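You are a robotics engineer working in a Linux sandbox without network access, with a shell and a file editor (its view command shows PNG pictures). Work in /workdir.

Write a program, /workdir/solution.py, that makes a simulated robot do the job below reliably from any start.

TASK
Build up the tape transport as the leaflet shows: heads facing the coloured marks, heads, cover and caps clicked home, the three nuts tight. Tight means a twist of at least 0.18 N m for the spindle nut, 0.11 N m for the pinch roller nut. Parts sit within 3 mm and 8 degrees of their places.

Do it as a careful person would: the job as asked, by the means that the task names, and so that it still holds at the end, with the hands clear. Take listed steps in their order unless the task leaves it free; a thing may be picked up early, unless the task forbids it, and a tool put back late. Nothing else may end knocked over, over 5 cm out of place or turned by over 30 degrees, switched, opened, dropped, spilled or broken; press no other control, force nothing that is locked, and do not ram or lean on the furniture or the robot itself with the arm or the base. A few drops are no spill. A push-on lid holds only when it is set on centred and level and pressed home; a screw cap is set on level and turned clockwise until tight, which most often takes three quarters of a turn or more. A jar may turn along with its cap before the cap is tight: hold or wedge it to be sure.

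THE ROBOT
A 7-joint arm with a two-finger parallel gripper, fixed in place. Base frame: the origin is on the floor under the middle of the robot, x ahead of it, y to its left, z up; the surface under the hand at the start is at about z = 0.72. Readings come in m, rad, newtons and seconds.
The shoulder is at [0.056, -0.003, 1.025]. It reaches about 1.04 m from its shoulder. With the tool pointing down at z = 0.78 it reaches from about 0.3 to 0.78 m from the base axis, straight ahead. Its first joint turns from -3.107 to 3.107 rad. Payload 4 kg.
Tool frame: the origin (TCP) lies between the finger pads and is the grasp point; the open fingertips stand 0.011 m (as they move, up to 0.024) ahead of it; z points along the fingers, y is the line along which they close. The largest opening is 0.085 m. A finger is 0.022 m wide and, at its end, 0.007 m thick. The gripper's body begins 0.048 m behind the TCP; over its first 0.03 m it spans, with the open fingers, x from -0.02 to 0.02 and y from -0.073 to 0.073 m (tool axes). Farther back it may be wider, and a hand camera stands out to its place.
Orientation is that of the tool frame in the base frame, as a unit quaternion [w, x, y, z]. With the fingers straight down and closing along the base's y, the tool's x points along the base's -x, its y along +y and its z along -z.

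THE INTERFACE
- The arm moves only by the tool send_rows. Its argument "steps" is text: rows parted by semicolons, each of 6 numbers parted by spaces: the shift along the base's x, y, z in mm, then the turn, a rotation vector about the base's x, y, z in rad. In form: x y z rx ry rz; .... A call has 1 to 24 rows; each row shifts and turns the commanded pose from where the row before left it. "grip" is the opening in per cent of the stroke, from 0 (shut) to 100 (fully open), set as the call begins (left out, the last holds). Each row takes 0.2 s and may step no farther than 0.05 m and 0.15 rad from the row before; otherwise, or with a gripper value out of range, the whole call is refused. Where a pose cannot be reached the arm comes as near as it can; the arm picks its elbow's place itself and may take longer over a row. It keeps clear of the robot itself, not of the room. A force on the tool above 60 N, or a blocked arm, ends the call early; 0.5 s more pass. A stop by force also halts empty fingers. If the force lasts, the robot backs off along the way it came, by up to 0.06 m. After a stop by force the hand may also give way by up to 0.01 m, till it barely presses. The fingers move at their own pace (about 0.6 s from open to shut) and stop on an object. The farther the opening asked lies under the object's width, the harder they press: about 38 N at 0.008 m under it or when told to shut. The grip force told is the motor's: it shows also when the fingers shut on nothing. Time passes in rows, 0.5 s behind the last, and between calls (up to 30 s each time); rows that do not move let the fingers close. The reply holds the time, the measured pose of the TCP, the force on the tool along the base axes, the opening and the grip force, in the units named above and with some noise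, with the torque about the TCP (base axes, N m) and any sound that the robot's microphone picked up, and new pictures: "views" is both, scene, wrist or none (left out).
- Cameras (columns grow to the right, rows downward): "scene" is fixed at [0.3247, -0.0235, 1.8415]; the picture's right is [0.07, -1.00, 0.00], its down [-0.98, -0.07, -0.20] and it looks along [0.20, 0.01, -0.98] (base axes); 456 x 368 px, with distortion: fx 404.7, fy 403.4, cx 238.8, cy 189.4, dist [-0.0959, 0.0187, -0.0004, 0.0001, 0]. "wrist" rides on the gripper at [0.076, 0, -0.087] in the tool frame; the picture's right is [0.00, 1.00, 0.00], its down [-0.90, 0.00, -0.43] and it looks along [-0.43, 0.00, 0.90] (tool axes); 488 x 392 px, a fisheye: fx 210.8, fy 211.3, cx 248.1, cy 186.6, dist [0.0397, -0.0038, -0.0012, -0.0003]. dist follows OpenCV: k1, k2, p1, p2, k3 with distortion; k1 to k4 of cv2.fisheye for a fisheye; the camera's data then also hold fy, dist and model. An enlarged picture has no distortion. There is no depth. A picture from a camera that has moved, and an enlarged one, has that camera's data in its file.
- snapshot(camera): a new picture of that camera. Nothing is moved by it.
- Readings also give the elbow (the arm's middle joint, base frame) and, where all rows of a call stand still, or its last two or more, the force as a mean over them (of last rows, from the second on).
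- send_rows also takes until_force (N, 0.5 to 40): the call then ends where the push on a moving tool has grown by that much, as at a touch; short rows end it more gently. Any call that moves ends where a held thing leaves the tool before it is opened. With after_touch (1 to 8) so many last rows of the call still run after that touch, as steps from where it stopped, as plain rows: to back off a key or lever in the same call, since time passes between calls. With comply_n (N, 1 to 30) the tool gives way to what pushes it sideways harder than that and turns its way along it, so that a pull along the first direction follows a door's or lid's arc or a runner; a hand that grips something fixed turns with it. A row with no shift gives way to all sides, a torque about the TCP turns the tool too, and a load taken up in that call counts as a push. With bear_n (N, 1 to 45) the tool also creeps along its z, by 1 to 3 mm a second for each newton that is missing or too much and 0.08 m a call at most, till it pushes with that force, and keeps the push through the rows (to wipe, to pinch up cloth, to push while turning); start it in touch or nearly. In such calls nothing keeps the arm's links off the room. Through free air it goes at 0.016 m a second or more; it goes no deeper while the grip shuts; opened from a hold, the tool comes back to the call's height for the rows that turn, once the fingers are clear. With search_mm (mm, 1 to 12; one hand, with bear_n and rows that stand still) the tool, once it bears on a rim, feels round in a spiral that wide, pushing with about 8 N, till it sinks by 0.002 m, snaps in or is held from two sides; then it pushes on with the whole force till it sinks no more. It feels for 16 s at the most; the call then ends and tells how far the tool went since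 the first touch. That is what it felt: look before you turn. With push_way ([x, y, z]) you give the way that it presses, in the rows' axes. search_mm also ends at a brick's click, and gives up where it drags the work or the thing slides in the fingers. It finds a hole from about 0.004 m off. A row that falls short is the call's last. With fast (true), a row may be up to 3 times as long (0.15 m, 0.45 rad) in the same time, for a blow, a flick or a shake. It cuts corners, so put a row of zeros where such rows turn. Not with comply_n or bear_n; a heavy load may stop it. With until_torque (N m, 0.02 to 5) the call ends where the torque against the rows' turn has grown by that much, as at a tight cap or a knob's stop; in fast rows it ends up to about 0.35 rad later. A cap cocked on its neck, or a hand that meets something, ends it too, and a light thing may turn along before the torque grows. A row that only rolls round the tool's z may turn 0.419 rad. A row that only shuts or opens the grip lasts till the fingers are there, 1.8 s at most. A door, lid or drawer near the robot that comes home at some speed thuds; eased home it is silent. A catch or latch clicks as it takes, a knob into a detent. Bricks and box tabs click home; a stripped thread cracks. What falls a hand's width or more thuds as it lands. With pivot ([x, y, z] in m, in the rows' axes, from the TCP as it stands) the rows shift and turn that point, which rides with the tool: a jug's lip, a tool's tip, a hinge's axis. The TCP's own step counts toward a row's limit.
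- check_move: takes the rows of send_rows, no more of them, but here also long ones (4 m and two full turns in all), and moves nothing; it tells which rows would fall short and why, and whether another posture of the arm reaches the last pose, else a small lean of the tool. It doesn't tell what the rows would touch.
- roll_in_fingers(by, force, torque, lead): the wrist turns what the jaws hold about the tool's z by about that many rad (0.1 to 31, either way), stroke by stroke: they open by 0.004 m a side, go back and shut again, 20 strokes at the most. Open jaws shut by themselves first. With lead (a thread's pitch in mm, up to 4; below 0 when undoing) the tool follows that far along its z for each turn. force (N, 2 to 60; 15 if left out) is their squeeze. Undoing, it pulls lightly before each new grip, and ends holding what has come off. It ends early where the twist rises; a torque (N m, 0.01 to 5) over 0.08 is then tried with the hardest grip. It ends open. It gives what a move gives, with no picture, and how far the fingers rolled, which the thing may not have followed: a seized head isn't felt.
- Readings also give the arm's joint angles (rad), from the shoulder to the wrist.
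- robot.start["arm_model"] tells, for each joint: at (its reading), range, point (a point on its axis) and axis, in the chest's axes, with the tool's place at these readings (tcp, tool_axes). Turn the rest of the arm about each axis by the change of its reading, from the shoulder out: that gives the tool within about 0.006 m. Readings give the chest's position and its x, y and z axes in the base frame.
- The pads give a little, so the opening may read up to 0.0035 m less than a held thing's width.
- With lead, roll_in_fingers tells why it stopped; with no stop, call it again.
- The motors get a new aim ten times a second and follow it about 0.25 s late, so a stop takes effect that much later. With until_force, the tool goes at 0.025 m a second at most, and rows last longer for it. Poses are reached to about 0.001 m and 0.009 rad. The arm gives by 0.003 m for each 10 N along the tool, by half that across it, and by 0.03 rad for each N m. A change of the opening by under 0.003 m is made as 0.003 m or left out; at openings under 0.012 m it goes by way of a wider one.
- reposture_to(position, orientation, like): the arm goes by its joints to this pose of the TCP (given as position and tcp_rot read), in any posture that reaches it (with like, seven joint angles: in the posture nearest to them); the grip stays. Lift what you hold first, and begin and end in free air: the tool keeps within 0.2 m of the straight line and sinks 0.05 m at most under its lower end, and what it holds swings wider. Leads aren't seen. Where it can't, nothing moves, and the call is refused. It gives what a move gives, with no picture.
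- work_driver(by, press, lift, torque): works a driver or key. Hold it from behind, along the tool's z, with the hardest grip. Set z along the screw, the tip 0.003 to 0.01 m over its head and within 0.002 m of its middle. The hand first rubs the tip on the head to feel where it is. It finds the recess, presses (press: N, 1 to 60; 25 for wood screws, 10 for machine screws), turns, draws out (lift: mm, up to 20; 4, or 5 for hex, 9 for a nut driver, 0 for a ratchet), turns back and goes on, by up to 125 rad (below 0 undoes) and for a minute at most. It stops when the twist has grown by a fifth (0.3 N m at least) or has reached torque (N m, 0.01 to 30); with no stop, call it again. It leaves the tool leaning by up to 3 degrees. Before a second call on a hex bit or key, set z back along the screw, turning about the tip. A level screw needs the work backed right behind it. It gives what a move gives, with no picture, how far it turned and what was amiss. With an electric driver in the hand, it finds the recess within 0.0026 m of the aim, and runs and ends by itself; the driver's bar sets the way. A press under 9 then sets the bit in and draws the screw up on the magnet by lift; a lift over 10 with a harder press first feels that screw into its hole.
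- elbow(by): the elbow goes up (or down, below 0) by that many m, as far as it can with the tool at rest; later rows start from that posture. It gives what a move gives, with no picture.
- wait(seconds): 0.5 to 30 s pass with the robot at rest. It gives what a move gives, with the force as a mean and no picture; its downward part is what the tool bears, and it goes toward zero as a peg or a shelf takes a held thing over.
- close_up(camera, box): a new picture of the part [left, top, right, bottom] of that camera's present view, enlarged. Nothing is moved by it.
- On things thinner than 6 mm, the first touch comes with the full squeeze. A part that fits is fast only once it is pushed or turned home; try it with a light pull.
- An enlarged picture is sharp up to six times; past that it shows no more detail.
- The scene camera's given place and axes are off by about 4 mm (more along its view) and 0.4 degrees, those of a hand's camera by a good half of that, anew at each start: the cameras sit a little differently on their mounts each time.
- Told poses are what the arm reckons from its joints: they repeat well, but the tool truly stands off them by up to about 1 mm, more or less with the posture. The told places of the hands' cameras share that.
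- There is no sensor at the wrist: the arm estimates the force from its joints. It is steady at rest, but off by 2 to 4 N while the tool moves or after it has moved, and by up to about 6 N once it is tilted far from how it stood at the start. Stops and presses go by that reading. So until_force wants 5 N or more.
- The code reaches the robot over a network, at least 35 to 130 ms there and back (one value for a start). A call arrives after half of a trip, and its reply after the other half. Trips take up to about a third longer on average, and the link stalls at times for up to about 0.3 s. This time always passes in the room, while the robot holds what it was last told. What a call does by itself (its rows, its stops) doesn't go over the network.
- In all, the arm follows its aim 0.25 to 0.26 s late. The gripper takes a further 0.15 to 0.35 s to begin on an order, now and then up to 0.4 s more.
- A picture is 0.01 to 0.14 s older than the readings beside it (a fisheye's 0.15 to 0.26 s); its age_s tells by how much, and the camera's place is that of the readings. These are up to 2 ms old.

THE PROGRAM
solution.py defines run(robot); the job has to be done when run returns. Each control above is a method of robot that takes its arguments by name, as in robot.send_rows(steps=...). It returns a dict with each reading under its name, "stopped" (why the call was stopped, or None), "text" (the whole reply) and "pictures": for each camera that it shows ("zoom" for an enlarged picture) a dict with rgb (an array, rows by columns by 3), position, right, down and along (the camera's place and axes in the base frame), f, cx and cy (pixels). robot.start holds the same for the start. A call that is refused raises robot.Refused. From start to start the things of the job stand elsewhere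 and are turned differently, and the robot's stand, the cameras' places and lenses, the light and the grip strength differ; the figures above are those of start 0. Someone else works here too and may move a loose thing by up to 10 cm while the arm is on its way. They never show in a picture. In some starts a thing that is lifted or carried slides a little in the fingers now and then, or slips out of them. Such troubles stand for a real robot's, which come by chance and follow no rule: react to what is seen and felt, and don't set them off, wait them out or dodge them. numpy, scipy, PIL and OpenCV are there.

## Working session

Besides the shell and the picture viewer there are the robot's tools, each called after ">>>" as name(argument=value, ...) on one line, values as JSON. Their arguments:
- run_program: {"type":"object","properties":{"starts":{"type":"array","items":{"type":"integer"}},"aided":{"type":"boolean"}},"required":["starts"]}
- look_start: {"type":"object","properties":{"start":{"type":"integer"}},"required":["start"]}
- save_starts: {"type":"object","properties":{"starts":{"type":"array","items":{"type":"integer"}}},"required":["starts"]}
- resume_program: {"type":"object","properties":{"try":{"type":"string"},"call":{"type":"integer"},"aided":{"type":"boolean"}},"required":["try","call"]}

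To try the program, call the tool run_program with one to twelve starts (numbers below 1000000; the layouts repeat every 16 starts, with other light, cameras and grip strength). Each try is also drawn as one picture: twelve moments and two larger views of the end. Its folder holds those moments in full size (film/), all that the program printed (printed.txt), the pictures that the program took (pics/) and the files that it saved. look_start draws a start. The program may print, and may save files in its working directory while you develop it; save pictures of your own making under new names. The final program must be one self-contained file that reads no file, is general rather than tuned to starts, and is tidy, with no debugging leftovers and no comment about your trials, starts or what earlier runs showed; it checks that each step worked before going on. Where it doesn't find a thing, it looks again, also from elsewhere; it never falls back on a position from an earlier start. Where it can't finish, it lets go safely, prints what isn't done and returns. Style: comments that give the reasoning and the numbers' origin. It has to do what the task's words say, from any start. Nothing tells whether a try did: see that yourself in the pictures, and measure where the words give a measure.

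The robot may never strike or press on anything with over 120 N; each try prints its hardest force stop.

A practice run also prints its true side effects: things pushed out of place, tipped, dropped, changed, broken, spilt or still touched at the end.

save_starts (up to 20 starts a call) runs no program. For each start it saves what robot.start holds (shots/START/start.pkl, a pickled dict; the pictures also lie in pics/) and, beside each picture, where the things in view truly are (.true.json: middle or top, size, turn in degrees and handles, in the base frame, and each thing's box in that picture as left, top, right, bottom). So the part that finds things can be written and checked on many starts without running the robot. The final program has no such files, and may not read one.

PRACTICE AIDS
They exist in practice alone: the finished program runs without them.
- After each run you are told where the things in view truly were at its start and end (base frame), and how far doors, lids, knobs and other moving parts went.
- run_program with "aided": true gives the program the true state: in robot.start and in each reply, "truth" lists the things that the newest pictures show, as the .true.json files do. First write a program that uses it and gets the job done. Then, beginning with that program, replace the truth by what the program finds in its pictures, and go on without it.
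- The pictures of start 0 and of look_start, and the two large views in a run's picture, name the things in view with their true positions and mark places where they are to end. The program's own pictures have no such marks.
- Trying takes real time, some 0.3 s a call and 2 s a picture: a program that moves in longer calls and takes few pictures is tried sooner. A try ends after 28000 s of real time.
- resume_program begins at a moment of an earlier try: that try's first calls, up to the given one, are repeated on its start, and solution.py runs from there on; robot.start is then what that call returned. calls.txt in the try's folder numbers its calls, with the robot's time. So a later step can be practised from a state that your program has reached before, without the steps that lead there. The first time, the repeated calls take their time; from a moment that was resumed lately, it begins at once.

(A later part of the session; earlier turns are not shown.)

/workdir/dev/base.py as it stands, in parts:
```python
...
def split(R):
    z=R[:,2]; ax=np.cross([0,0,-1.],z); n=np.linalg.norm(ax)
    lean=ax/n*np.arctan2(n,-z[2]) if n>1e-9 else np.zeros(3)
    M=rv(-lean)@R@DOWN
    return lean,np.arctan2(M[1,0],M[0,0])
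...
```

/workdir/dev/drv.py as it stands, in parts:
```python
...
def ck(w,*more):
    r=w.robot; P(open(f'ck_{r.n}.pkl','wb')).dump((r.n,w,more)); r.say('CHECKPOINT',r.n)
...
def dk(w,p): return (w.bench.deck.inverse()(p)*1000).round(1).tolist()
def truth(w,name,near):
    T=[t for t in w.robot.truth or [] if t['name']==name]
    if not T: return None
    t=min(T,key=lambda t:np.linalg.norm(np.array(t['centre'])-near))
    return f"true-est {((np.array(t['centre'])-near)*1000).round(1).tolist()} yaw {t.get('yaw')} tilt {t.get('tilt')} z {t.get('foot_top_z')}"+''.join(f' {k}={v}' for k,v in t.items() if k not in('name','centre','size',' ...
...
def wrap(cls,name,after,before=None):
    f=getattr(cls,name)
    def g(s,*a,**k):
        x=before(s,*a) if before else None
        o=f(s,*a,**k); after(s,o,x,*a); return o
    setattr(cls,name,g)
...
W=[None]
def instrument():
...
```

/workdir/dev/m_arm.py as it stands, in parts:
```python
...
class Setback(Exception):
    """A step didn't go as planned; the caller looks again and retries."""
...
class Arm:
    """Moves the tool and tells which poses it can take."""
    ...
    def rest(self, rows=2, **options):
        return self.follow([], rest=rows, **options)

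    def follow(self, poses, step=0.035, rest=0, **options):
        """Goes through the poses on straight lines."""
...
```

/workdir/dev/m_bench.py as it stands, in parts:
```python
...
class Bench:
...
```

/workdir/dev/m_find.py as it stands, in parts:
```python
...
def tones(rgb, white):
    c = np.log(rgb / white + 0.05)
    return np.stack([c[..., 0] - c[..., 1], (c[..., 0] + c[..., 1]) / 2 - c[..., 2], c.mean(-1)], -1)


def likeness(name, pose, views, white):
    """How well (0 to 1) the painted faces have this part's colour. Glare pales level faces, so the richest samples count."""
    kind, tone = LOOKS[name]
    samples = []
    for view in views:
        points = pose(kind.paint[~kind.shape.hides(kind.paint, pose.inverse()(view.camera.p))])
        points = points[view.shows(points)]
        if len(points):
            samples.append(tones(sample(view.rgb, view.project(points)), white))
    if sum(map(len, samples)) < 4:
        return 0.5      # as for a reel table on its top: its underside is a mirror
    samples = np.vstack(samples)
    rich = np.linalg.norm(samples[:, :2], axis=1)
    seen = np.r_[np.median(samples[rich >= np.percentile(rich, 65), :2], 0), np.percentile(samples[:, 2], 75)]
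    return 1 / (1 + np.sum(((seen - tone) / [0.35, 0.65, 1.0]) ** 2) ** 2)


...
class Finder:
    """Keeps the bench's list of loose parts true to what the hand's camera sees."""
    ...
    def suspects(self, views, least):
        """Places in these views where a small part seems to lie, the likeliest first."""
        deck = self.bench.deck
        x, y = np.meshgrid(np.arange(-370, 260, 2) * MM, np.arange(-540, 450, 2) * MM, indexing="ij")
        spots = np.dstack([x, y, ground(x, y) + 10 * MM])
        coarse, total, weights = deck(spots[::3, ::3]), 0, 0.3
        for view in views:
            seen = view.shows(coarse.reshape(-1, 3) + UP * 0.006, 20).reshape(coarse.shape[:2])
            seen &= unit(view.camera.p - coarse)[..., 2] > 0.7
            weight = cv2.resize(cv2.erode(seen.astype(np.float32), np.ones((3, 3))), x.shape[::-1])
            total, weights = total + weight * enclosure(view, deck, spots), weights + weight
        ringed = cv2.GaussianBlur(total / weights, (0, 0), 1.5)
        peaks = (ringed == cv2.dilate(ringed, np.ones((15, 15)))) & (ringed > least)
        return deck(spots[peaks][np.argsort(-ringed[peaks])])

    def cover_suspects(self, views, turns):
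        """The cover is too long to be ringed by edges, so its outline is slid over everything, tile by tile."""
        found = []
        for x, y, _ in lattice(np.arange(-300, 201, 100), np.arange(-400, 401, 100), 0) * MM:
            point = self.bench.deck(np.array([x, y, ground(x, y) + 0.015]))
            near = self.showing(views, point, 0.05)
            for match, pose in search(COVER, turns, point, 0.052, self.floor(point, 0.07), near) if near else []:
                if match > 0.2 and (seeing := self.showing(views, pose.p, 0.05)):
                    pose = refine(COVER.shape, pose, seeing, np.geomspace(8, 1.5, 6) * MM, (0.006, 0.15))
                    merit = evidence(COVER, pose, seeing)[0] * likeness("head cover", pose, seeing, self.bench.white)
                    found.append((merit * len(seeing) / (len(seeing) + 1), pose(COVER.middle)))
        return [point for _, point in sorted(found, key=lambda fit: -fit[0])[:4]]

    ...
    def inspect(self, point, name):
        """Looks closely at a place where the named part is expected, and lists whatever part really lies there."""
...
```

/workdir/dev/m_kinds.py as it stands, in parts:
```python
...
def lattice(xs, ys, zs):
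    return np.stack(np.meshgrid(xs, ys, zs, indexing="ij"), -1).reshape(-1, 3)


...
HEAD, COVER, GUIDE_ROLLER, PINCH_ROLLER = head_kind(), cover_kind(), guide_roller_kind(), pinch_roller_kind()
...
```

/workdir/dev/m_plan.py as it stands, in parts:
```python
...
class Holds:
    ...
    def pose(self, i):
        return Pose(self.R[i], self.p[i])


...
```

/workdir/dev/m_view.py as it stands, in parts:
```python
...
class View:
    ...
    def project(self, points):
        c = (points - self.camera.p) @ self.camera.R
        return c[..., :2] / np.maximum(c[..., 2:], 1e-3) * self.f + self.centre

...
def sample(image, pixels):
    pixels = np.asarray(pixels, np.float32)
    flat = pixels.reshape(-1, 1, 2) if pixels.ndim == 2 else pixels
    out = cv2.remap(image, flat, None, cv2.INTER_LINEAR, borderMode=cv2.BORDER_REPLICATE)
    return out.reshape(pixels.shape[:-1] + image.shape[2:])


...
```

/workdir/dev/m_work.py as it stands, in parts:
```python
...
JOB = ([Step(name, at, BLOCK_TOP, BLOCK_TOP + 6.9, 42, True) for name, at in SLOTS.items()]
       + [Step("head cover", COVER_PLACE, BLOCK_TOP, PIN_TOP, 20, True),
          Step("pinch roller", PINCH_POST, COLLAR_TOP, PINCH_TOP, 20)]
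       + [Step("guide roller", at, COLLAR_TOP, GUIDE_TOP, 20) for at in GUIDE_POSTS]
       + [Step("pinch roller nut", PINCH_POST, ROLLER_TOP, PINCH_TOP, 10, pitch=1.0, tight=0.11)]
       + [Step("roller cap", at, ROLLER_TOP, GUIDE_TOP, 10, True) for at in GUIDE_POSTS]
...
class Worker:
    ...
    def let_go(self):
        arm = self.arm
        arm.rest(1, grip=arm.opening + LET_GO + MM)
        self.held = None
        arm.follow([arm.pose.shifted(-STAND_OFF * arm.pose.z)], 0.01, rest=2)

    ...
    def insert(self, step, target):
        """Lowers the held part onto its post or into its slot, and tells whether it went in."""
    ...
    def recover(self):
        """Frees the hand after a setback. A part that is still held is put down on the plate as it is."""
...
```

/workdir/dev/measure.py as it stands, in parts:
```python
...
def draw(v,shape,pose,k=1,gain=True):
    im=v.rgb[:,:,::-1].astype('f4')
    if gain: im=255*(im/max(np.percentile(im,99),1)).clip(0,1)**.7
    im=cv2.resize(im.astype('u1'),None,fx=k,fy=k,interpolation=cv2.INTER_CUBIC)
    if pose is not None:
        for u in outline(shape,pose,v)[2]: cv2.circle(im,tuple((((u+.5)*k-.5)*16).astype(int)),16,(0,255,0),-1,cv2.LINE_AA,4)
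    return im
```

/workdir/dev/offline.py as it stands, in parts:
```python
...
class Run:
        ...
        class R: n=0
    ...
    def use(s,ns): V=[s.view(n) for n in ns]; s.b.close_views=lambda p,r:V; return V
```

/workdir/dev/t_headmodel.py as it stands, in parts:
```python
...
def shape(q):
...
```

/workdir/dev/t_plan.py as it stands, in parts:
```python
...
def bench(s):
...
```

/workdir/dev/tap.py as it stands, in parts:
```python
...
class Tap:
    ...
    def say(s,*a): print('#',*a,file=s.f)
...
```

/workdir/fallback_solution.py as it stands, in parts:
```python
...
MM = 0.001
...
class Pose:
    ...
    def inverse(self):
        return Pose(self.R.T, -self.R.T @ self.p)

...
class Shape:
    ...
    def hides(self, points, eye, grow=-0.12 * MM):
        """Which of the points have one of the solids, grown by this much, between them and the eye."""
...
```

```bash
cd /workdir; cat > /tmp/a.py <<'E'
import sys; sys.path.insert(0,'/workdir/dev')
from offline import *
r=Run('034_start208'); b=r.b; F=r.w.finder
V=r.use([173,175,177]); true=np.array([.609,.031,.783])
p=F.inspect(true,'record head'); print(p.score)
tab=np.vstack([lattice((-2.85,2.85),(-3,0,3),(-5,-3))])*MM
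for v in V:
  for P in (HEAD.paint,tab):
    pts=P[~HEAD.shape.hides(P,p.pose.inverse()(v.camera.p))]; t=tones(sample(v.rgb,v.project(p.pose(pts))),b.white)
    print(len(pts),np.round(np.percentile(t,[25,50,75],axis=0).T,2).tolist())
cv2.imwrite('v/a.png',np.hstack([draw(v,HEAD.shape,p.pose) for v in V]))
E
python /tmp/a.py; cat dev/m_arm.py
```

```text
0.4483366722026289
18 [[0.1, 0.13, 0.15], [0.26, 0.33, 0.4], [-0.88, -0.64, -0.44]]
6 [[0.0, 0.01, 0.02], [0.39, 0.43, 0.47], [0.21, 0.23, 0.25]]
18 [[0.08, 0.12, 0.13], [0.23, 0.32, 0.36], [-1.08, -0.95, -0.8]]
6 [[0.11, 0.11, 0.11], [0.28, 0.69, 0.7], [0.08, 0.09, 0.09]]
13 [[0.1, 0.13, 0.17], [0.26, 0.35, 0.41], [-1.15, -1.06, -0.96]]
6 [[-0.07, -0.07, -0.07], [-0.07, -0.07, -0.07], [0.43, 0.43, 0.44]]
from m_model import *


# ---------------------------------------------------------------- the arm

DOWN = np.diag([-1.0, 1.0, -1.0])
STILL = np.zeros(6)


class Setback(Exception):
    """A step didn't go as planned; the caller looks again and retries."""


class GivenUp(Exception):
    """Retrying hasn't helped."""


class Arm:
    """Moves the tool and tells which poses it can take."""

    def __init__(self, robot):
        self.robot = robot
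        model = robot.start["arm_model"]
        joints = np.array(model["point"])
        self.shoulder = np.array(robot.start["chest position"]) + joints[1] + [0, -joints[1][1], 0]
        self.upper, self.fore, self.hand = np.linalg.norm(np.diff([*joints[1:6:2], model["tcp"]], axis=0), axis=1)
        self.heard = ""
        self.note(robot.start)

    def note(self, reply):
        w, x, y, z = reply["tcp_rot"]
        self.reply = reply
        self.pose = Pose(Rotation.from_quat([x, y, z, w]).as_matrix(), reply["position"])
        self.aim = self.pose      # the commanded pose, from which rows count, as far as it is known
        self.opening = reply["gripper_width"]
        self.force = np.array(reply.get("mean force", reply["contact_force"]))
        self.heard += reply["text"]
        return reply

    def call(self, control, **arguments):
        try:
            return self.note(getattr(self.robot, control)(**arguments))
        except self.robot.Refused as refusal:
            raise Setback(f"the robot refused a move ({refusal})") from None

    def posture(self, position, direction):
        """With the elbow up and the tool along this direction: the wrist's distance, twist, bend and bending axis."""
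        span = position - self.hand * direction - self.shoulder
        distance = np.linalg.norm(span, axis=-1, keepdims=True)
        out = span / distance
        dip = np.arccos(np.clip((self.fore ** 2 + distance ** 2 - self.upper ** 2) / (2 * self.fore * distance), -1, 1))
        forearm = out * np.cos(dip) - unit(UP - out * out[..., 2:]) * np.sin(dip)
        axis, hinge = unit(np.cross(forearm, direction)), np.cross(UP, out)
        twist = np.arctan2(np.sum(np.cross(axis, hinge) * forearm, -1), np.sum(axis * hinge, -1))
        return distance[..., 0], twist, np.arccos(np.clip(np.sum(forearm * direction, -1), -1, 1)), axis

    def roll(self, R, position):
        """The last joint's angle in that posture."""
        axis = self.posture(position, R[..., 2])[3]
        return np.arctan2(np.sum(np.cross(axis, R[..., 1]) * R[..., 2], -1), -np.sum(axis * R[..., 1], -1))

    def reaches(self, R, position, spare=0.0):
        """Within reach, with the elbow and the wrist clear of their straight positions and stops (2.04 and 3.05 rad)."""
        distance, twist, bend, _ = self.posture(position, R[..., 2])
        return ((distance < self.upper + self.fore - 0.012 - spare) & (distance > 0.27) & (bend > 0.4) & (bend < 1.9)
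                & (np.abs(twist) < 1.6) & (np.abs(self.roll(R, position)) < 2.55))

    def joints(self, pose):
        """The seven joint angles of the elbow-up posture."""
        distance, twist, bend, axis = self.posture(pose.p, pose.z)
        out = unit(pose.p - self.hand * pose.z - self.shoulder)
        rise = np.arccos(np.clip((self.upper ** 2 + distance ** 2 - self.fore ** 2) / (2 * self.upper * distance), -1, 1))
        shoulder = angle(UP, out) - rise
        return [np.arctan2(out[1], out[0]), shoulder, 0.0, angle(UP, turn(-axis * bend) @ pose.z) - shoulder,
                twist, bend, self.roll(pose.R, pose.p)]

    def swivel(self):
        """How far the elbow has swung aside from its highest place."""
        out = unit(self.pose.p - self.hand * self.pose.z - self.shoulder)
        elbow = np.array(self.reply["elbow"]) - self.shoulder
        return angle(UP - out * out[2], elbow - out * (out @ elbow))

    def reposture(self, pose):
        """Goes by the joints to a pose high in free air, in the elbow-up posture that all plans assume."""
        x, y, z, w = Rotation.from_matrix(pose.R).as_quat()
        self.call("reposture_to", position=pose.p.tolist(), orientation=[w, x, y, z], like=[float(a) for a in self.joints(pose)])

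    def rows(self, rows, grip=None, **options):
        """Sends rows (m, rad) in as many calls as it takes, up to the first stop."""
        if grip is not None:
            options["grip"] = float(np.clip(100 * grip / STROKE, 0, 100))
        rows = np.array(rows) * [1000, 1000, 1000, 1, 1, 1]
        for first in range(0, len(rows), 24):
            steps = "; ".join(" ".join(f"{x:.5f}" for x in row) for row in rows[first:first + 24])
            if self.call("send_rows", steps=steps, **options)["stopped"]:
                break
        return self.reply["stopped"]

    def rest(self, rows=2, **options):
        return self.follow([], rest=rows, **options)

    def follow(self, poses, step=0.035, rest=0, **options):
        """Goes through the poses on straight lines."""
        rows, last = [], self.aim
        for pose in poses:
            row = np.r_[pose.p - last.p, turn_vector(pose.R @ last.R.T)]
            n = int(max(np.linalg.norm(row[:3]) / step, np.linalg.norm(row[3:]) / 0.145)) + 1
            rows += [row / n] * n
            last = pose
        stopped = self.rows(rows + [STILL] * rest, **options)
        # Sticking joints leave the tool half a millimetre off, now this way and now that; only what lasts is made up for.
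        if not stopped and "bear_n" not in options and np.linalg.norm(last.p - self.pose.p) < 1.5 * MM:
            self.aim = Pose(self.pose.R, last.p + 0.35 * (self.pose.p - last.p))
        return stopped

    def settle(self, pose, within=0.7 * MM, tries=3):
        for _ in range(tries):
            if np.linalg.norm(pose.p - self.pose.p) < within and np.linalg.norm(turn_vector(pose.R @ self.pose.R.T)) < 0.012:
                break
            if self.follow([pose], rest=2):
                raise Setback("the hand was stopped while settling")

    def between(self, goal):
        """Poses from here to the goal that turn the last joint evenly, so that it never runs into its stop."""
        start = self.pose
        roll = self.roll(start.R, start.p)
        roll += 2 * np.pi * np.round((self.reply["joint angles"][6] - roll) / (2 * np.pi))
        end = self.roll(goal.R, goal.p)
        n = int(max(np.linalg.norm(goal.p - start.p) / 0.03, (abs(end - roll) + angle(start.z, goal.z)) / 0.135)) + 1
        poses = []
        for share in np.arange(1, n) / n:
            position = start.p + share * (goal.p - start.p)
            z = unit(start.z + share * (goal.z - start.z))
            # A wrist that comes near to straight may flip over, so it is kept bent.
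            for _ in range(20):
                if self.posture(position, z)[2] < 0.38:
                    z = turn(0.02 * unit(np.cross(UP, position))) @ z
            y = -turn(-z * (roll + share * (end - roll))) @ self.posture(position, z)[3]
            poses.append(Pose(np.c_[np.cross(y, z), y, z], position))
        return poses + [goal]
```

View /workdir/v/a.png

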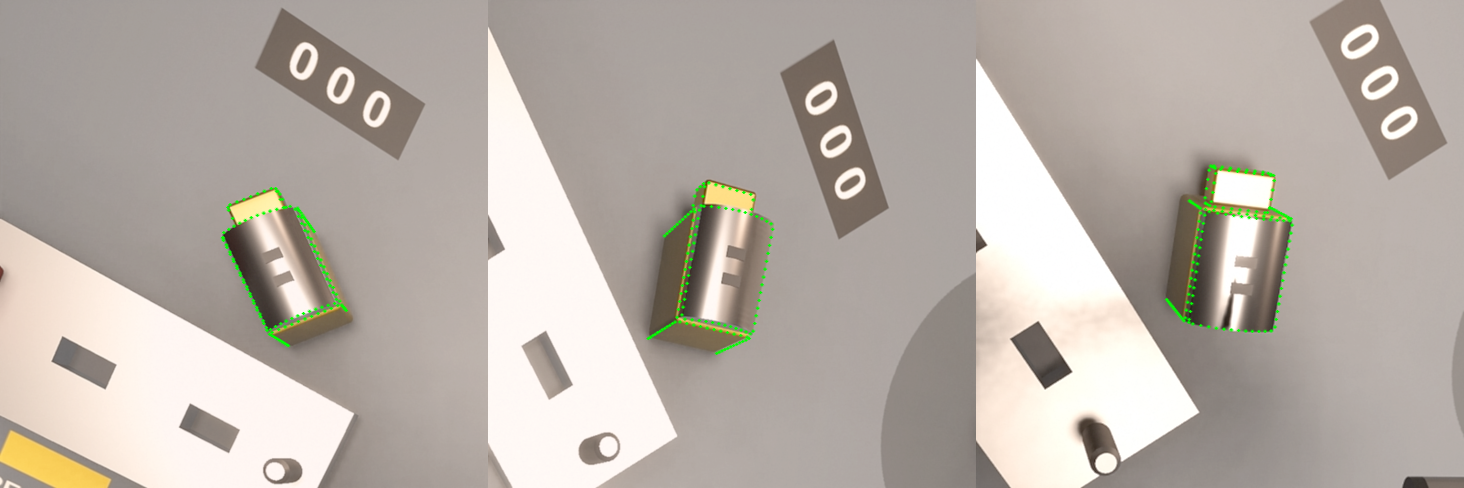

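```bash
cd /workdir; python - <<'E'
import re
f='dev/m_find.py'; s=open(f).read()
old='''    if sum(map(len, samples)) < 4:
        return 0.5      # as for a reel table on its top: its underside is a mirror
'''
new='''    # A reel table on its top and a head on its back show only bare metal, and steep sides that mirror what is round them.
    if sum(map(len, samples)) < 4 or (kind is HEAD and pose.R[2, 0] < -0.8):
        return 0.5
'''
assert old in s; s=s.replace(old,new)
s=s.replace("np.arange(-370, 260, 2) * MM","np.arange(-370, 400, 2) * MM")
s=s.replace("lattice(np.arange(-300, 201, 100), np.arange(-400, 401, 100), 0)","lattice(np.arange(-300, 301, 100), np.arange(-400, 401, 100), 0)")
open(f,'w').write(s)
E
cat > dev/stress.py <<'E'
"""dev: drops each part once at a random moment of its way, then lets the real recovery run"""
import drv,m_work,os,builtins
from drv import *
def run(robot,chance=.8,steps=None):
    seed=int(os.getcwd().split('start')[-1]); rng=np.random.default_rng(seed); S={'drop':False}
    travel,do,inspect,note=Bench.travel,Worker.do,Finder.inspect,Arm.note
    def drop(b,rest):
        arm=b.arm; w=W[0]; w.robot.say('DROP',w.part.name,dk(w,arm.pose(w.held(w.part.kind.middle)))); S['drop']=False
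        o=arm.opening; arm.follow(rest[:3],0.045,1,grip=o+.008); arm.rest(2,grip=0); raise Setback('dropped')
    def travel2(b,goal,grip=None,load=None,but=None,rest=1):
        if load is None or not S['drop'] or rng.random()<.3: return travel(b,goal,grip,load,but,rest)
        arm=b.arm; follow=arm.follow
        def f(poses,*a,**k):
            del arm.follow; i=int(len(poses)*rng.random()**1.3)
            if i: follow(poses[:i],0.045)
            drop(b,poses[i:])
        arm.follow=f; travel(b,goal,grip,load,but,rest)
    def do2(w,step):
        k=[i for i,s in enumerate(JOB) if s is step][0]
        if steps and k not in steps: return
        S['drop']=rng.random()<chance; n=w.robot.n
        try: do(w,step); w.robot.say('STEP ok',k,step.name,w.robot.n-n)
        except GivenUp as e:
            w.robot.say('STEP FAILED',k,e,w.robot.n-n,[(dk(w,np.array(t['centre'])),t.get('yaw'),t.get('tilt')) for t in S.get(step.name,[])]); builtins.print('FAILED',k,e)
            try: w.recover()
            except Setback: w.let_go(); w.part=None
            w.finder.lost_at=None
    def inspect2(f,point,name):
        p=inspect(f,point,name); w=W[0]
        w.robot.say('inspect',name,dk(w,point),'->',p and (p.name,round(float(p.score),2)),truth(w,name,point)); return p
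    def note2(a,reply):
        for name in {t['name'] for t in reply.get('truth') or []}: S[name]=[t for t in reply['truth'] if t['name']==name]
        return note(a,reply)
    Bench.travel,Worker.do,Finder.inspect,Arm.note=travel2,do2,inspect2,note2
    Worker.tighten=lambda *a:True
    m_work.print=lambda *a:0
    r=Tap(robot); instrument()
    wrap(Worker,'__init__',lambda w,*a:W.__setitem__(0,w))
    wrap(Worker,'prepare',lambda w,*a:r.say('survey',[(p.name,round(float(p.score),2)) for p in w.bench.parts],len(w.finder.doubtful)))
    def b_do(w,step): w.bench.lastview=None; ck(w,[i for i,s in enumerate(JOB) if s is step][0])
    wrap(Worker,'do',lambda *a:0,b_do)
    m_work.print=lambda *a:r.say('PRINT',*a)
    m_work.run(r); r.say('DONE',round(time.time()-r.t0),'cpu',round(time.process_time()))
E
cat > solution.py <<'E'
import sys; sys.path.insert(0,'/workdir/dev')
import stress
def run(robot):
    stress.run(robot)
E
cat > /tmp/a.py <<'E'
import sys; sys.path.insert(0,'/workdir/dev')
import stress
from offline import *
r=Run('034_start208'); b=r.b; F=r.w.finder
V=r.use([173,175,177]); true=np.array([.609,.031,.783])
p=F.inspect(true,'record head'); print(p.name,p.score); b.parts=[]
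for ns,at in (([155,157,159],(115,-230)),([161,163,165],(115,-273)),([167,169,171],(115,-315)),([185,187,189],(-36,-126))):
    V=r.use(ns); print(F.inspect(b.deck(np.array([*at,-25])*MM),'record head'))
E
python /tmp/a.py
```

```text
record head 0.6001959130056851
None
None
None
None
```

>>> run_program(starts=[0,1,2,3,4,5,6,7,8,9,10,11], aided=true)

```text
start 0: the program ran to its end; ended at 1538 s after 887 calls; force stops 0; side effects: none; picture: runs/035_start0/film.png
truly, at the start (base frame, m): reel table middle [0.648, 0.327, 0.74], turned 32.0 degrees; guide roller middle [0.678, -0.303, 0.74], turned -179.0 degrees; reel table middle [0.596, 0.435, 0.736], turned -166.0 degrees; guide roller middle [0.816, -0.245, 0.74], turned -68.0 degrees; pinch roller middle [0.646, -0.252, 0.74], turned -8.0 degrees; erase head middle [0.67, -0.162, 0.741], turned -79.0 degrees; record head middle [0.498, -0.351, 0.729], turned -98.0 degrees; play head middle [0.809, -0.046, 0.741], turned -101.0 degrees; head cover middle [0.742, 0.408, 0.745], turned -109.0 degrees; spindle nut middle [0.543, 0.248, 0.738], turned 127.0 degrees; roller cap middle [0.505, -0.151, 0.738], turned 51.0 degrees; spindle nut middle [0.422, 0.38, 0.727], turned -29.0 degrees; roller cap middle [0.43, -0.213, 0.726], turned 91.0 degrees; pinch roller nut middle [0.53, -0.311, 0.738], turned 88.0 degrees; red synthesiser plug middle [0.541, -0.364, 0.727], turned -90.0 degrees; red synthesiser plug middle [0.541, -0.406, 0.727], turned -90.0 degrees
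truly, at the end (base frame, m): reel table middle [0.675, -0.042, 0.784], turned -2.0 degrees; guide roller middle [0.573, 0.163, 0.784], turned -155.0 degrees; reel table middle [0.675, 0.122, 0.784], turned 90.0 degrees; guide roller middle [0.587, -0.087, 0.784], turned -68.0 degrees; pinch roller middle [0.549, -0.03, 0.784], turned 46.0 degrees; play head middle [0.762, -0.034, 0.743], turned -101.0 degrees; head cover middle [0.567, 0.062, 0.795], turned -90.0 degrees; spindle nut middle [0.675, 0.122, 0.806], turned 82.0 degrees; roller cap middle [0.573, 0.164, 0.798], turned 31.0 degrees; spindle nut middle [0.675, -0.042, 0.806], turned 8.0 degrees; roller cap middle [0.587, -0.086, 0.798], turned 109.0 degrees; pinch roller nut middle [0.549, -0.03, 0.805], turned 114.0 degrees; tape transport middle [0.623, 0.04, 0.767], turned -90.0 degrees; brown work board middle [0.663, 0.04, 0.731], turned -90.0 degrees; red synthesiser plug middle [0.541, -0.363, 0.727], turned -88.0 degrees; red synthesiser lead middle [0.68, -0.384, 0.723]
FAILED 2 the play head is nowhere in sight

start 1: the program ran to its end; ended at 3626 s after 1857 calls; force stops 0; side effects: none; picture: runs/035_start1/film.png
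truly, at the start (base frame, m): reel table middle [0.734, 0.038, 0.74], turned 130.0 degrees; guide roller middle [0.603, -0.37, 0.74], turned -90.0 degrees; reel table middle [0.59, 0.108, 0.74], turned -48.0 degrees; guide roller middle [0.491, -0.55, 0.741], turned 60.0 degrees; pinch roller middle [0.765, -0.549, 0.736], turned 13.0 degrees; erase head middle [0.644, -0.359, 0.741], turned -166.0 degrees; record head middle [0.578, -0.549, 0.736], turned -90.0 degrees; play head middle [0.732, -0.364, 0.741], turned -155.0 degrees; head cover middle [0.73, 0.156, 0.746], turned -9.0 degrees; spindle nut middle [0.445, 0.08, 0.734], turned 74.0 degrees; roller cap middle [0.457, -0.367, 0.738], turned 7.0 degrees; spindle nut middle [0.482, 0.175, 0.738], turned -160.0 degrees; roller cap middle [0.529, -0.405, 0.738], turned -110.0 degrees; pinch roller nut middle [0.482, -0.493, 0.738], turned 106.0 degrees; tape transport middle [0.573, -0.16, 0.767], turned -90.0 degrees; brown work board middle [0.613, -0.16, 0.731], turned -90.0 degrees
truly, at the end (base frame, m): reel table middle [0.625, -0.078, 0.784], turned 177.0 degrees; guide roller middle [0.537, -0.287, 0.784], turned -63.0 degrees; reel table middle [0.625, -0.242, 0.784], turned -61.0 degrees; guide roller middle [0.523, -0.036, 0.784], turned 143.0 degrees; pinch roller middle [0.499, -0.23, 0.784], turned 67.0 degrees; play head middle [0.59, -0.16, 0.783], turned -105.0 degrees; head cover middle [0.517, -0.138, 0.795], turned -90.0 degrees; spindle nut middle [0.625, -0.242, 0.806], turned 115.0 degrees; roller cap middle [0.537, -0.286, 0.798], turned 135.0 degrees; spindle nut middle [0.625, -0.078, 0.806], turned 173.0 degrees; roller cap middle [0.523, -0.036, 0.798], turned -82.0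 degrees; pinch roller nut middle [0.499, -0.23, 0.805], turned 145.0 degrees; tape transport middle [0.573, -0.16, 0.767], turned -90.0 degrees; brown work board middle [0.613, -0.16, 0.731], turned -90.0 degrees; red synthesiser plug middle [0.491, -0.564, 0.727], turned -90.0 degrees; red synthesiser lead middle [0.629, -0.585, 0.723]
FAILED 2 the play head is nowhere in sight
FAILED 8 the roller cap couldn't be fitted

start 2: the program ran to its end; ended at 3197 s after 1667 calls; force stops 0; side effects: none; picture: runs/035_start2/film.png
truly, at the start (base frame, m): reel table middle [0.76, 0.427, 0.74], turned 88.0 degrees; guide roller middle [0.619, -0.216, 0.74], turned -44.0 degrees; reel table middle [0.55, 0.481, 0.736], turned -52.0 degrees; guide roller middle [0.572, -0.3, 0.734], turned 171.0 degrees; pinch roller middle [0.754, -0.258, 0.74], turned 3.0 degrees; erase head middle [0.732, -0.007, 0.741], turned 101.0 degrees; record head middle [0.756, -0.206, 0.741], turned 172.0 degrees; play head middle [0.642, -0.136, 0.741], turned 2.0 degrees; head cover middle [0.698, 0.365, 0.746], turned -90.0 degrees; spindle nut middle [0.548, 0.363, 0.738], turned -5.0 degrees; roller cap middle [0.513, -0.21, 0.738], turned 62.0 degrees; spindle nut middle [0.491, 0.399, 0.738], turned -171.0 degrees; roller cap middle [0.315, -0.159, 0.726], turned -164.0 degrees; pinch roller nut middle [0.391, -0.112, 0.727], turned 144.0 degrees; tape transport middle [0.573, 0.09, 0.767], turned -90.0 degrees; brown work board middle [0.613, 0.09, 0.731], turned -90.0 degrees
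truly, at the end (base frame, m): reel table middle [0.626, 0.008, 0.784], turned 84.0 degrees; guide roller middle [0.524, 0.214, 0.784], turned 10.0 degrees; reel table middle [0.626, 0.172, 0.784], turned -92.0 degrees; guide roller middle [0.537, -0.036, 0.784], turned -109.0 degrees; pinch roller middle [0.499, 0.02, 0.784], turned 98.0 degrees; head cover middle [0.517, 0.112, 0.795], turned -90.0 degrees; spindle nut middle [0.626, 0.172, 0.806], turned -16.0 degrees; roller cap middle [0.537, -0.036, 0.798], turned 29.0 degrees; spindle nut middle [0.625, 0.008, 0.806], turned 152.0 degrees; roller cap middle [0.523, 0.214, 0.8], turned -95.0 degrees; pinch roller nut middle [0.499, 0.02, 0.805], turned 162.0 degrees; tape transport middle [0.573, 0.09, 0.767], turned -90.0 degrees; brown work board middle [0.613, 0.09, 0.731], turned -90.0 degrees; tape transport leaflet middle [0.886, 0.09, 0.853], turned -90.0 degrees; red synthesiser plug middle [0.491, -0.314, 0.727], turned -90.0 degrees
FAILED 7 the pinch roller nut is nowhere in sight
FAILED 8 the roller cap couldn't be fitted

start 3: the program did not end by itself; ended at 475 s after 247 calls; force stops 0; side effects: none; picture: runs/035_start3/film.png
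truly, at the start (base frame, m): reel table middle [0.779, 0.307, 0.738], turned 118.0 degrees; guide roller middle [0.743, -0.331, 0.74], turned 38.0 degrees; reel table middle [0.594, 0.332, 0.74], turned -31.0 degrees; guide roller middle [0.685, -0.332, 0.74], turned -114.0 degrees; pinch roller middle [0.591, -0.231, 0.74], turned 88.0 degrees; erase head middle [0.752, 0.084, 0.741], turned -46.0 degrees; record head middle [0.687, -0.286, 0.749], turned -90.0 degrees; play head middle [0.609, -0.163, 0.741], turned 104.0 degrees; head cover middle [0.68, 0.417, 0.744], turned -88.0 degrees; spindle nut middle [0.345, 0.179, 0.727], turned 142.0 degrees; roller cap middle [0.495, -0.209, 0.738], turned 155.0 degrees; spindle nut middle [0.48, 0.373, 0.738], turned 127.0 degrees; roller cap middle [0.472, -0.292, 0.738], turned -50.0 degrees; pinch roller nut middle [0.438, -0.226, 0.727], turned -177.0 degrees; tape transport middle [0.573, 0.04, 0.767], turned -90.0 degrees; brown work board middle [0.613, 0.04, 0.731], turned -90.0 degrees
truly, at the end (base frame, m): reel table middle [0.779, 0.307, 0.738], turned 118.0 degrees; guide roller middle [0.743, -0.331, 0.74], turned 38.0 degrees; reel table middle [0.594, 0.332, 0.74], turned -31.0 degrees; guide roller middle [0.685, -0.332, 0.74], turned -114.0 degrees; pinch roller middle [0.591, -0.231, 0.74], turned 88.0 degrees; erase head middle [0.517, 0.092, 0.788], turned -90.0 degrees; record head middle [0.642, -0.148, 0.743], turned -8.0 degrees; play head middle [0.609, -0.165, 0.741], turned 97.0 degrees; head cover middle [0.68, 0.417, 0.744], turned -88.0 degrees; spindle nut middle [0.345, 0.179, 0.727], turned 142.0 degrees; roller cap middle [0.495, -0.209, 0.738], turned 155.0 degrees;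 spindle nut middle [0.48, 0.373, 0.738], turned 127.0 degrees; roller cap middle [0.472, -0.292, 0.738], turned -50.0 degrees; pinch roller nut middle [0.438, -0.226, 0.727], turned -177.0 degrees; tape transport middle [0.573, 0.04, 0.767], turned -90.0 degrees; brown work board middle [0.613, 0.04, 0.731], turned -90.0 degrees

start 4: the program ran to its end; ended at 2032 s after 1113 calls; force stops 0; side effects: none; picture: runs/035_start4/film.png
truly, at the start (base frame, m): reel table middle [0.766, 0.466, 0.74], turned 150.0 degrees; guide roller middle [0.603, -0.02, 0.74], turned -90.0 degrees; reel table middle [0.706, 0.564, 0.74], turned -92.0 degrees; guide roller middle [0.749, -0.153, 0.74], turned -72.0 degrees; pinch roller middle [0.616, -0.202, 0.736], turned -151.0 degrees; erase head middle [0.731, 0.064, 0.741], turned -53.0 degrees; record head middle [0.524, -0.178, 0.741], turned -74.0 degrees; play head middle [0.71, 0.164, 0.741], turned 82.0 degrees; head cover middle [0.643, 0.434, 0.746], turned 40.0 degrees; spindle nut middle [0.551, 0.432, 0.738], turned 119.0 degrees; roller cap middle [0.422, -0.07, 0.726], turned 85.0 degrees; spindle nut middle [0.482, 0.542, 0.738], turned 83.0 degrees; roller cap middle [0.484, -0.015, 0.738], turned 89.0 degrees; pinch roller nut middle [0.557, -0.084, 0.738], turned -172.0 degrees; tape transport middle [0.573, 0.19, 0.767], turned -90.0 degrees; brown work board middle [0.613, 0.19, 0.731], turned -90.0 degrees
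truly, at the end (base frame, m): reel table middle [0.625, 0.108, 0.784], turned 86.0 degrees; guide roller middle [0.537, 0.064, 0.784], turned -71.0 degrees; reel table middle [0.625, 0.272, 0.784], turned -62.0 degrees; guide roller middle [0.523, 0.314, 0.784], turned -19.0 degrees; pinch roller middle [0.499, 0.12, 0.784], turned -118.0 degrees; play head middle [0.595, 0.152, 0.783], turned -146.0 degrees; head cover middle [0.517, 0.212, 0.795], turned -90.0 degrees; spindle nut middle [0.625, 0.108, 0.806], turned 89.0 degrees; roller cap middle [0.523, 0.314, 0.798], turned 157.0 degrees; spindle nut middle [0.625, 0.272, 0.806], turned 9.0 degrees; roller cap middle [0.537, 0.064, 0.798], turned 127.0 degrees; pinch roller nut middle [0.499, 0.12, 0.805], turned -154.0 degrees; tape transport middle [0.573, 0.19, 0.767], turned -90.0 degrees; brown work board middle [0.613, 0.19, 0.731], turned -90.0 degrees; red synthesiser plug middle [0.491, -0.214, 0.727], turned -90.0 degrees; tape transport leaflet middle [0.886, 0.19, 0.853], turned -90.0 degrees
FAILED 2 the play head is nowhere in sight

start 5: the program ran to its end; ended at 1541 s after 882 calls; force stops 0; side effects: none; picture: runs/035_start5/film.png
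truly, at the start (base frame, m): reel table middle [0.512, 0.474, 0.739], turned 103.0 degrees; guide roller middle [0.577, -0.281, 0.74], turned -145.0 degrees; reel table middle [0.694, 0.349, 0.74], turned -92.0 degrees; guide roller middle [0.653, -0.183, 0.74], turned -90.0 degrees; pinch roller middle [0.792, -0.281, 0.74], turned -19.0 degrees; erase head middle [0.789, -0.002, 0.741], turned 72.0 degrees; record head middle [0.811, -0.2, 0.741], turned -117.0 degrees; play head middle [0.784, -0.094, 0.741], turned -61.0 degrees; head cover middle [0.786, 0.427, 0.746], turned -79.0 degrees; spindle nut middle [0.469, 0.33, 0.727], turned -67.0 degrees; roller cap middle [0.435, -0.231, 0.726], turned -84.0 degrees; spindle nut middle [0.527, 0.397, 0.738], turned 17.0 degrees; roller cap middle [0.519, -0.103, 0.738], turned 147.0 degrees; pinch roller nut middle [0.49, -0.146, 0.727], turned 77.0 degrees
truly, at the end (base frame, m): reel table middle [0.675, 0.007, 0.784], turned 72.0 degrees; guide roller middle [0.573, 0.213, 0.784], turned -90.0 degrees; reel table middle [0.675, 0.172, 0.784], turned -100.0 degrees; guide roller middle [0.587, -0.036, 0.784], turned -78.0 degrees; pinch roller middle [0.549, 0.02, 0.784], turned -102.0 degrees; head cover middle [0.567, 0.112, 0.795], turned -90.0 degrees; spindle nut middle [0.675, 0.172, 0.806], turned 175.0 degrees; roller cap middle [0.587, -0.036, 0.798], turned 109.0 degrees; spindle nut middle [0.675, 0.008, 0.806], turned -13.0 degrees; roller cap middle [0.573, 0.214, 0.798], turned -134.0 degrees; pinch roller nut middle [0.549, 0.02, 0.805], turned 86.0 degrees; tape transport middle [0.623, 0.09, 0.767], turned -90.0 degrees; brown work board middle [0.663, 0.09, 0.731], turned -90.0 degrees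; red synthesiser plug middle [0.541, -0.314, 0.727], turned -90.0 degrees; red synthesiser lead middle [0.68, -0.335, 0.723]; tape transport leaflet middle [0.936, 0.09, 0.853], turned -90.0 degrees

start 6: the program ran to its end; ended at 1448 s after 823 calls; force stops 0; side effects: none; picture: runs/035_start6/film.png
truly, at the start (base frame, m): reel table middle [0.613, 0.268, 0.74], turned -90.0 degrees; guide roller middle [0.632, -0.249, 0.74], turned 170.0 degrees; reel table middle [0.616, 0.436, 0.735], turned 112.0 degrees; guide roller middle [0.72, -0.327, 0.74], turned 0.0 degrees; pinch roller middle [0.653, -0.332, 0.74], turned -116.0 degrees; erase head middle [0.763, -0.192, 0.741], turned -135.0 degrees; record head middle [0.75, -0.259, 0.741], turned -90.0 degrees; play head middle [0.618, -0.182, 0.741], turned 46.0 degrees; head cover middle [0.689, 0.279, 0.746], turned -81.0 degrees; spindle nut middle [0.414, 0.237, 0.727], turned 108.0 degrees; roller cap middle [0.485, -0.173, 0.738], turned 32.0 degrees; spindle nut middle [0.578, 0.36, 0.738], turned 102.0 degrees; roller cap middle [0.376, -0.251, 0.726], turned 87.0 degrees; pinch roller nut middle [0.521, -0.276, 0.738], turned 170.0 degrees; tape transport middle [0.573, 0.04, 0.767], turned -90.0 degrees; brown work board middle [0.613, 0.04, 0.731], turned -90.0 degrees
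truly, at the end (base frame, m): reel table middle [0.626, 0.122, 0.784], turned -156.0 degrees; guide roller middle [0.537, -0.086, 0.784], turned -167.0 degrees; reel table middle [0.626, -0.042, 0.784], turned 83.0 degrees; guide roller middle [0.523, 0.164, 0.784], turned 54.0 degrees; pinch roller middle [0.499, -0.03, 0.784], turned -3.0 degrees; head cover middle [0.517, 0.062, 0.795], turned -90.0 degrees; spindle nut middle [0.625, -0.042, 0.806], turned -113.0 degrees; roller cap middle [0.523, 0.164, 0.798], turned 68.0 degrees; spindle nut middle [0.625, 0.122, 0.806], turned 92.0 degrees; roller cap middle [0.537, -0.086, 0.798], turned 146.0 degrees; pinch roller nut middle [0.499, -0.03, 0.805], turned -171.0 degrees; tape transport middle [0.573, 0.04, 0.767], turned -90.0 degrees; brown work board middle [0.613, 0.04, 0.731], turned -90.0 degrees; red synthesiser plug middle [0.491, -0.364, 0.727], turned -90.0 degrees; tape transport leaflet middle [0.886, 0.04, 0.853], turned -90.0 degrees; red synthesiser lead middle [0.63, -0.385, 0.723]

start 7: the program ran to its end; ended at 1307 s after 780 calls; force stops 0; side effects: none; picture: runs/035_start7/film.png
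truly, at the start (base frame, m): reel table middle [0.613, 0.268, 0.74], turned -90.0 degrees; guide roller middle [0.653, -0.256, 0.74], turned -57.0 degrees; reel table middle [0.601, 0.383, 0.74], turned -122.0 degrees; guide roller middle [0.71, -0.336, 0.74], turned 138.0 degrees; pinch roller middle [0.596, -0.206, 0.74], turned -101.0 degrees; erase head middle [0.758, -0.16, 0.741], turned -109.0 degrees; record head middle [0.767, -0.292, 0.741], turned -60.0 degrees; play head middle [0.745, 0.003, 0.741], turned -42.0 degrees; head cover middle [0.753, 0.324, 0.746], turned 95.0 degrees; spindle nut middle [0.455, 0.266, 0.738], turned 149.0 degrees; roller cap middle [0.512, -0.258, 0.738], turned 127.0 degrees; spindle nut middle [0.513, 0.396, 0.738], turned 150.0 degrees; roller cap middle [0.463, -0.233, 0.738], turned 47.0 degrees; pinch roller nut middle [0.349, -0.28, 0.727], turned 137.0 degrees; red synthesiser plug middle [0.491, -0.364, 0.727], turned -90.0 degrees; red synthesiser plug middle [0.491, -0.406, 0.727], turned -90.0 degrees
truly, at the end (base frame, m): reel table middle [0.625, 0.122, 0.784], turned -127.0 degrees; guide roller middle [0.537, -0.086, 0.784], turned -32.0 degrees; reel table middle [0.625, -0.042, 0.784], turned -158.0 degrees; guide roller middle [0.523, 0.164, 0.784], turned -170.0 degrees; pinch roller middle [0.499, -0.03, 0.784], turned -178.0 degrees; head cover middle [0.517, 0.062, 0.795], turned -90.0 degrees; spindle nut middle [0.625, -0.042, 0.806], turned 98.0 degrees; roller cap middle [0.537, -0.086, 0.798], turned 145.0 degrees; spindle nut middle [0.625, 0.122, 0.806], turned 117.0 degrees; roller cap middle [0.523, 0.164, 0.798], turned 165.0 degrees; pinch roller nut middle [0.499, -0.03, 0.805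], turned -169.0 degrees; tape transport middle [0.573, 0.04, 0.767], turned -90.0 degrees; brown work board middle [0.613, 0.04, 0.731], turned -90.0 degrees; red synthesiser plug middle [0.491, -0.364, 0.727], turned -90.0 degrees; tape transport leaflet middle [0.886, 0.04, 0.853], turned -90.0 degrees; red synthesiser lead middle [0.63, -0.385, 0.723]

start 8: the program ran to its end; ended at 1963 s after 1043 calls; force stops 0; side effects: none; picture: runs/035_start8/film.png
truly, at the start (base frame, m): reel table middle [0.604, 0.425, 0.739], turned 58.0 degrees; guide roller middle [0.603, -0.17, 0.74], turned -90.0 degrees; reel table middle [0.456, 0.436, 0.735], turned -140.0 degrees; guide roller middle [0.596, -0.279, 0.74], turned 10.0 degrees; pinch roller middle [0.693, -0.337, 0.74], turned -127.0 degrees; erase head middle [0.643, -0.162, 0.741], turned -162.0 degrees; record head middle [0.748, -0.293, 0.741], turned -82.0 degrees; play head middle [0.714, -0.025, 0.741], turned -128.0 degrees; head cover middle [0.709, 0.379, 0.746], turned -78.0 degrees; spindle nut middle [0.401, 0.248, 0.727], turned 14.0 degrees; roller cap middle [0.396, -0.168, 0.726], turned -160.0 degrees; spindle nut middle [0.586, 0.25, 0.738], turned 175.0 degrees; roller cap middle [0.528, -0.281, 0.738], turned -34.0 degrees; pinch roller nut middle [0.444, -0.26, 0.732], turned -160.0 degrees; tape transport middle [0.573, 0.04, 0.767], turned -90.0 degrees; brown work board middle [0.613, 0.04, 0.731], turned -90.0 degrees
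truly, at the end (base frame, m): reel table middle [0.625, -0.042, 0.784], turned 25.0 degrees; guide roller middle [0.537, -0.087, 0.784], turned -17.0 degrees; reel table middle [0.625, 0.122, 0.784], turned 126.0 degrees; guide roller middle [0.523, 0.164, 0.784], turned 108.0 degrees; pinch roller middle [0.499, -0.031, 0.784], turned -14.0 degrees; play head middle [0.693, -0.027, 0.743], turned -162.0 degrees; head cover middle [0.517, 0.062, 0.795], turned -90.0 degrees; spindle nut middle [0.625, -0.042, 0.806], turned -14.0 degrees; roller cap middle [0.523, 0.164, 0.798], turned -79.0 degrees; spindle nut middle [0.625, 0.122, 0.806], turned 135.0 degrees; roller cap middle [0.537, -0.086, 0.798], turned -16.0 degrees; pinch roller nut middle [0.499, -0.03, 0.805], turned 129.0 degrees; tape transport middle [0.573, 0.04, 0.767], turned -90.0 degrees; brown work board middle [0.613, 0.04, 0.731], turned -90.0 degrees; tape transport leaflet middle [0.886, 0.04, 0.853], turned -90.0 degrees
FAILED 2 the play head is nowhere in sight

start 9: the program ran to its end; ended at 2040 s after 1132 calls; force stops 0; side effects: none; picture: runs/035_start9/film.png
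truly, at the start (base frame, m): reel table middle [0.613, 0.368, 0.74], turned -90.0 degrees; guide roller middle [0.599, -0.202, 0.74], turned 15.0 degrees; reel table middle [0.58, 0.515, 0.74], turned 116.0 degrees; guide roller middle [0.733, -0.143, 0.74], turned 164.0 degrees; pinch roller middle [0.759, -0.202, 0.74], turned -14.0 degrees; erase head middle [0.758, -0.054, 0.741], turned -107.0 degrees; record head middle [0.715, -0.227, 0.741], turned -102.0 degrees; play head middle [0.734, -0.003, 0.741], turned -50.0 degrees; head cover middle [0.708, 0.472, 0.746], turned 55.0 degrees; spindle nut middle [0.462, 0.388, 0.738], turned -112.0 degrees; roller cap middle [0.481, -0.063, 0.738], turned 142.0 degrees; spindle nut middle [0.486, 0.46, 0.738], turned 32.0 degrees; roller cap middle [0.491, -0.128, 0.738], turned 22.0 degrees; pinch roller nut middle [0.548, -0.14, 0.738], turned 102.0 degrees
truly, at the end (base frame, m): reel table middle [0.625, 0.222, 0.784], turned -149.0 degrees; guide roller middle [0.538, 0.014, 0.784], turned 35.0 degrees; reel table middle [0.626, 0.058, 0.784], turned 138.0 degrees; guide roller middle [0.523, 0.264, 0.784], turned -149.0 degrees; pinch roller middle [0.499, 0.07, 0.784], turned 39.0 degrees; play head middle [0.644, 0.127, 0.783], turned 15.0 degrees; head cover middle [0.517, 0.162, 0.795], turned -90.0 degrees; spindle nut middle [0.625, 0.058, 0.806], turned -174.0 degrees; roller cap middle [0.523, 0.264, 0.798], turned -144.0 degrees; spindle nut middle [0.625, 0.222, 0.806], turned -5.0 degrees; roller cap middle [0.537, 0.014, 0.798], turned 27.0 degrees; pinch roller nut middle [0.499, 0.07, 0.805], turned 115.0 degrees; tape transport middle [0.573, 0.14, 0.767], turned -90.0 degrees; brown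 work board middle [0.613, 0.14, 0.731], turned -90.0 degrees; red synthesiser plug middle [0.491, -0.264, 0.727], turned -90.0 degrees; tape transport leaflet middle [0.886, 0.14, 0.853], turned -90.0 degrees
FAILED 2 the play head is nowhere in sight

start 10: the program ran to its end; ended at 1450 s after 853 calls; force stops 0; side effects: none; picture: runs/035_start10/film.png
truly, at the start (base frame, m): reel table middle [0.613, 0.468, 0.74], turned -90.0 degrees; guide roller middle [0.667, -0.153, 0.732], turned -146.0 degrees; reel table middle [0.606, 0.631, 0.736], turned -39.0 degrees; guide roller middle [0.796, -0.111, 0.732], turned -93.0 degrees; pinch roller middle [0.552, -0.148, 0.738], turned -100.0 degrees; erase head middle [0.717, 0.217, 0.741], turned -12.0 degrees; record head middle [0.625, -0.096, 0.741], turned -147.0 degrees; play head middle [0.74, 0.056, 0.741], turned -47.0 degrees; head cover middle [0.718, 0.491, 0.746], turned -87.0 degrees; spindle nut middle [0.445, 0.461, 0.734], turned -78.0 degrees; roller cap middle [0.47, -0.034, 0.738], turned -75.0 degrees; spindle nut middle [0.49, 0.578, 0.738], turned -173.0 degrees; roller cap middle [0.44, -0.106, 0.726], turned -113.0 degrees; pinch roller nut middle [0.524, 0.004, 0.738], turned 55.0 degrees; red synthesiser plug middle [0.491, -0.164, 0.727], turned -90.0 degrees; red synthesiser plug middle [0.491, -0.206, 0.727], turned -90.0 degrees
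truly, at the end (base frame, m): reel table middle [0.625, 0.158, 0.784], turned -35.0 degrees; guide roller middle [0.523, 0.364, 0.784], turned -20.0 degrees; reel table middle [0.626, 0.322, 0.784], turned -14.0 degrees; guide roller middle [0.537, 0.113, 0.784], turned -170.0 degrees; pinch roller middle [0.499, 0.17, 0.784], turned -41.0 degrees; head cover middle [0.517, 0.262, 0.795], turned -90.0 degrees; spindle nut middle [0.625, 0.158, 0.806], turned 120.0 degrees; roller cap middle [0.523, 0.364, 0.798], turned -37.0 degrees; spindle nut middle [0.625, 0.322, 0.806], turned 162.0 degrees; roller cap middle [0.537, 0.114, 0.798], turned -88.0 degrees; pinch roller nut middle [0.499, 0.17, 0.805], turned 65.0 degrees; tape transport middle [0.573, 0.24, 0.767], turned -90.0 degrees; brown work board middle [0.613, 0.24, 0.731], turned -90.0 degrees; tape transport leaflet middle [0.886, 0.24, 0.853], turned -90.0 degrees

start 11: the program ran to its end; ended at 2233 s after 1269 calls; force stops 1, the hardest at 65 N; side effects: none; picture: runs/035_start11/film.png
truly, at the start (base frame, m): reel table middle [0.613, 0.268, 0.74], turned -90.0 degrees; guide roller middle [0.497, -0.353, 0.736], turned 167.0 degrees; reel table middle [0.594, 0.436, 0.736], turned 175.0 degrees; guide roller middle [0.443, -0.332, 0.734], turned 133.0 degrees; pinch roller middle [0.591, -0.304, 0.74], turned 125.0 degrees; erase head middle [0.62, -0.185, 0.741], turned 72.0 degrees; record head middle [0.731, -0.307, 0.741], turned -70.0 degrees; play head middle [0.74, -0.175, 0.741], turned -20.0 degrees; head cover middle [0.717, 0.327, 0.746], turned 106.0 degrees; spindle nut middle [0.442, 0.279, 0.733], turned 11.0 degrees; roller cap middle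 [0.476, -0.177, 0.738], turned -118.0 degrees; spindle nut middle [0.554, 0.352, 0.738], turned 153.0 degrees; roller cap middle [0.424, -0.256, 0.726], turned 180.0 degrees; pinch roller nut middle [0.554, -0.18, 0.738], turned -1.0 degrees; tape transport middle [0.573, 0.04, 0.767], turned -90.0 degrees; brown work board middle [0.613, 0.04, 0.731], turned -90.0 degrees
truly, at the end (base frame, m): reel table middle [0.538, -0.086, 0.784], turned -111.0 degrees; guide roller middle [0.511, -0.134, 0.74], turned 135.0 degrees; reel table middle [0.626, 0.122, 0.784], turned 93.0 degrees; guide roller middle [0.523, 0.164, 0.784], turned -13.0 degrees; pinch roller middle [0.499, -0.03, 0.784], turned -171.0 degrees; head cover middle [0.517, 0.062, 0.795], turned -90.0 degrees; spindle nut middle [0.625, -0.042, 0.806], turned 109.0 degrees; roller cap middle [0.523, 0.164, 0.798], turned 4.0 degrees; spindle nut middle [0.625, 0.122, 0.806], turned 133.0 degrees; roller cap middle [0.537, -0.086, 0.798], turned -169.0 degrees; pinch roller nut middle [0.499, -0.03, 0.805], turned 46.0 degrees; tape transport middle [0.573, 0.04, 0.767], turned -90.0 degrees; brown work board middle [0.613, 0.04, 0.731], turned -90.0 degrees; tape transport leaflet middle [0.886, 0.04, 0.853], turned -90.0 degrees; red synthesiser lead middle [0.633, -0.384, 0.723]; red synthesiser plug middle [0.494, -0.366, 0.727], turned -89.0 degrees
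FAILED 11 the reel table is nowhere in sight
```

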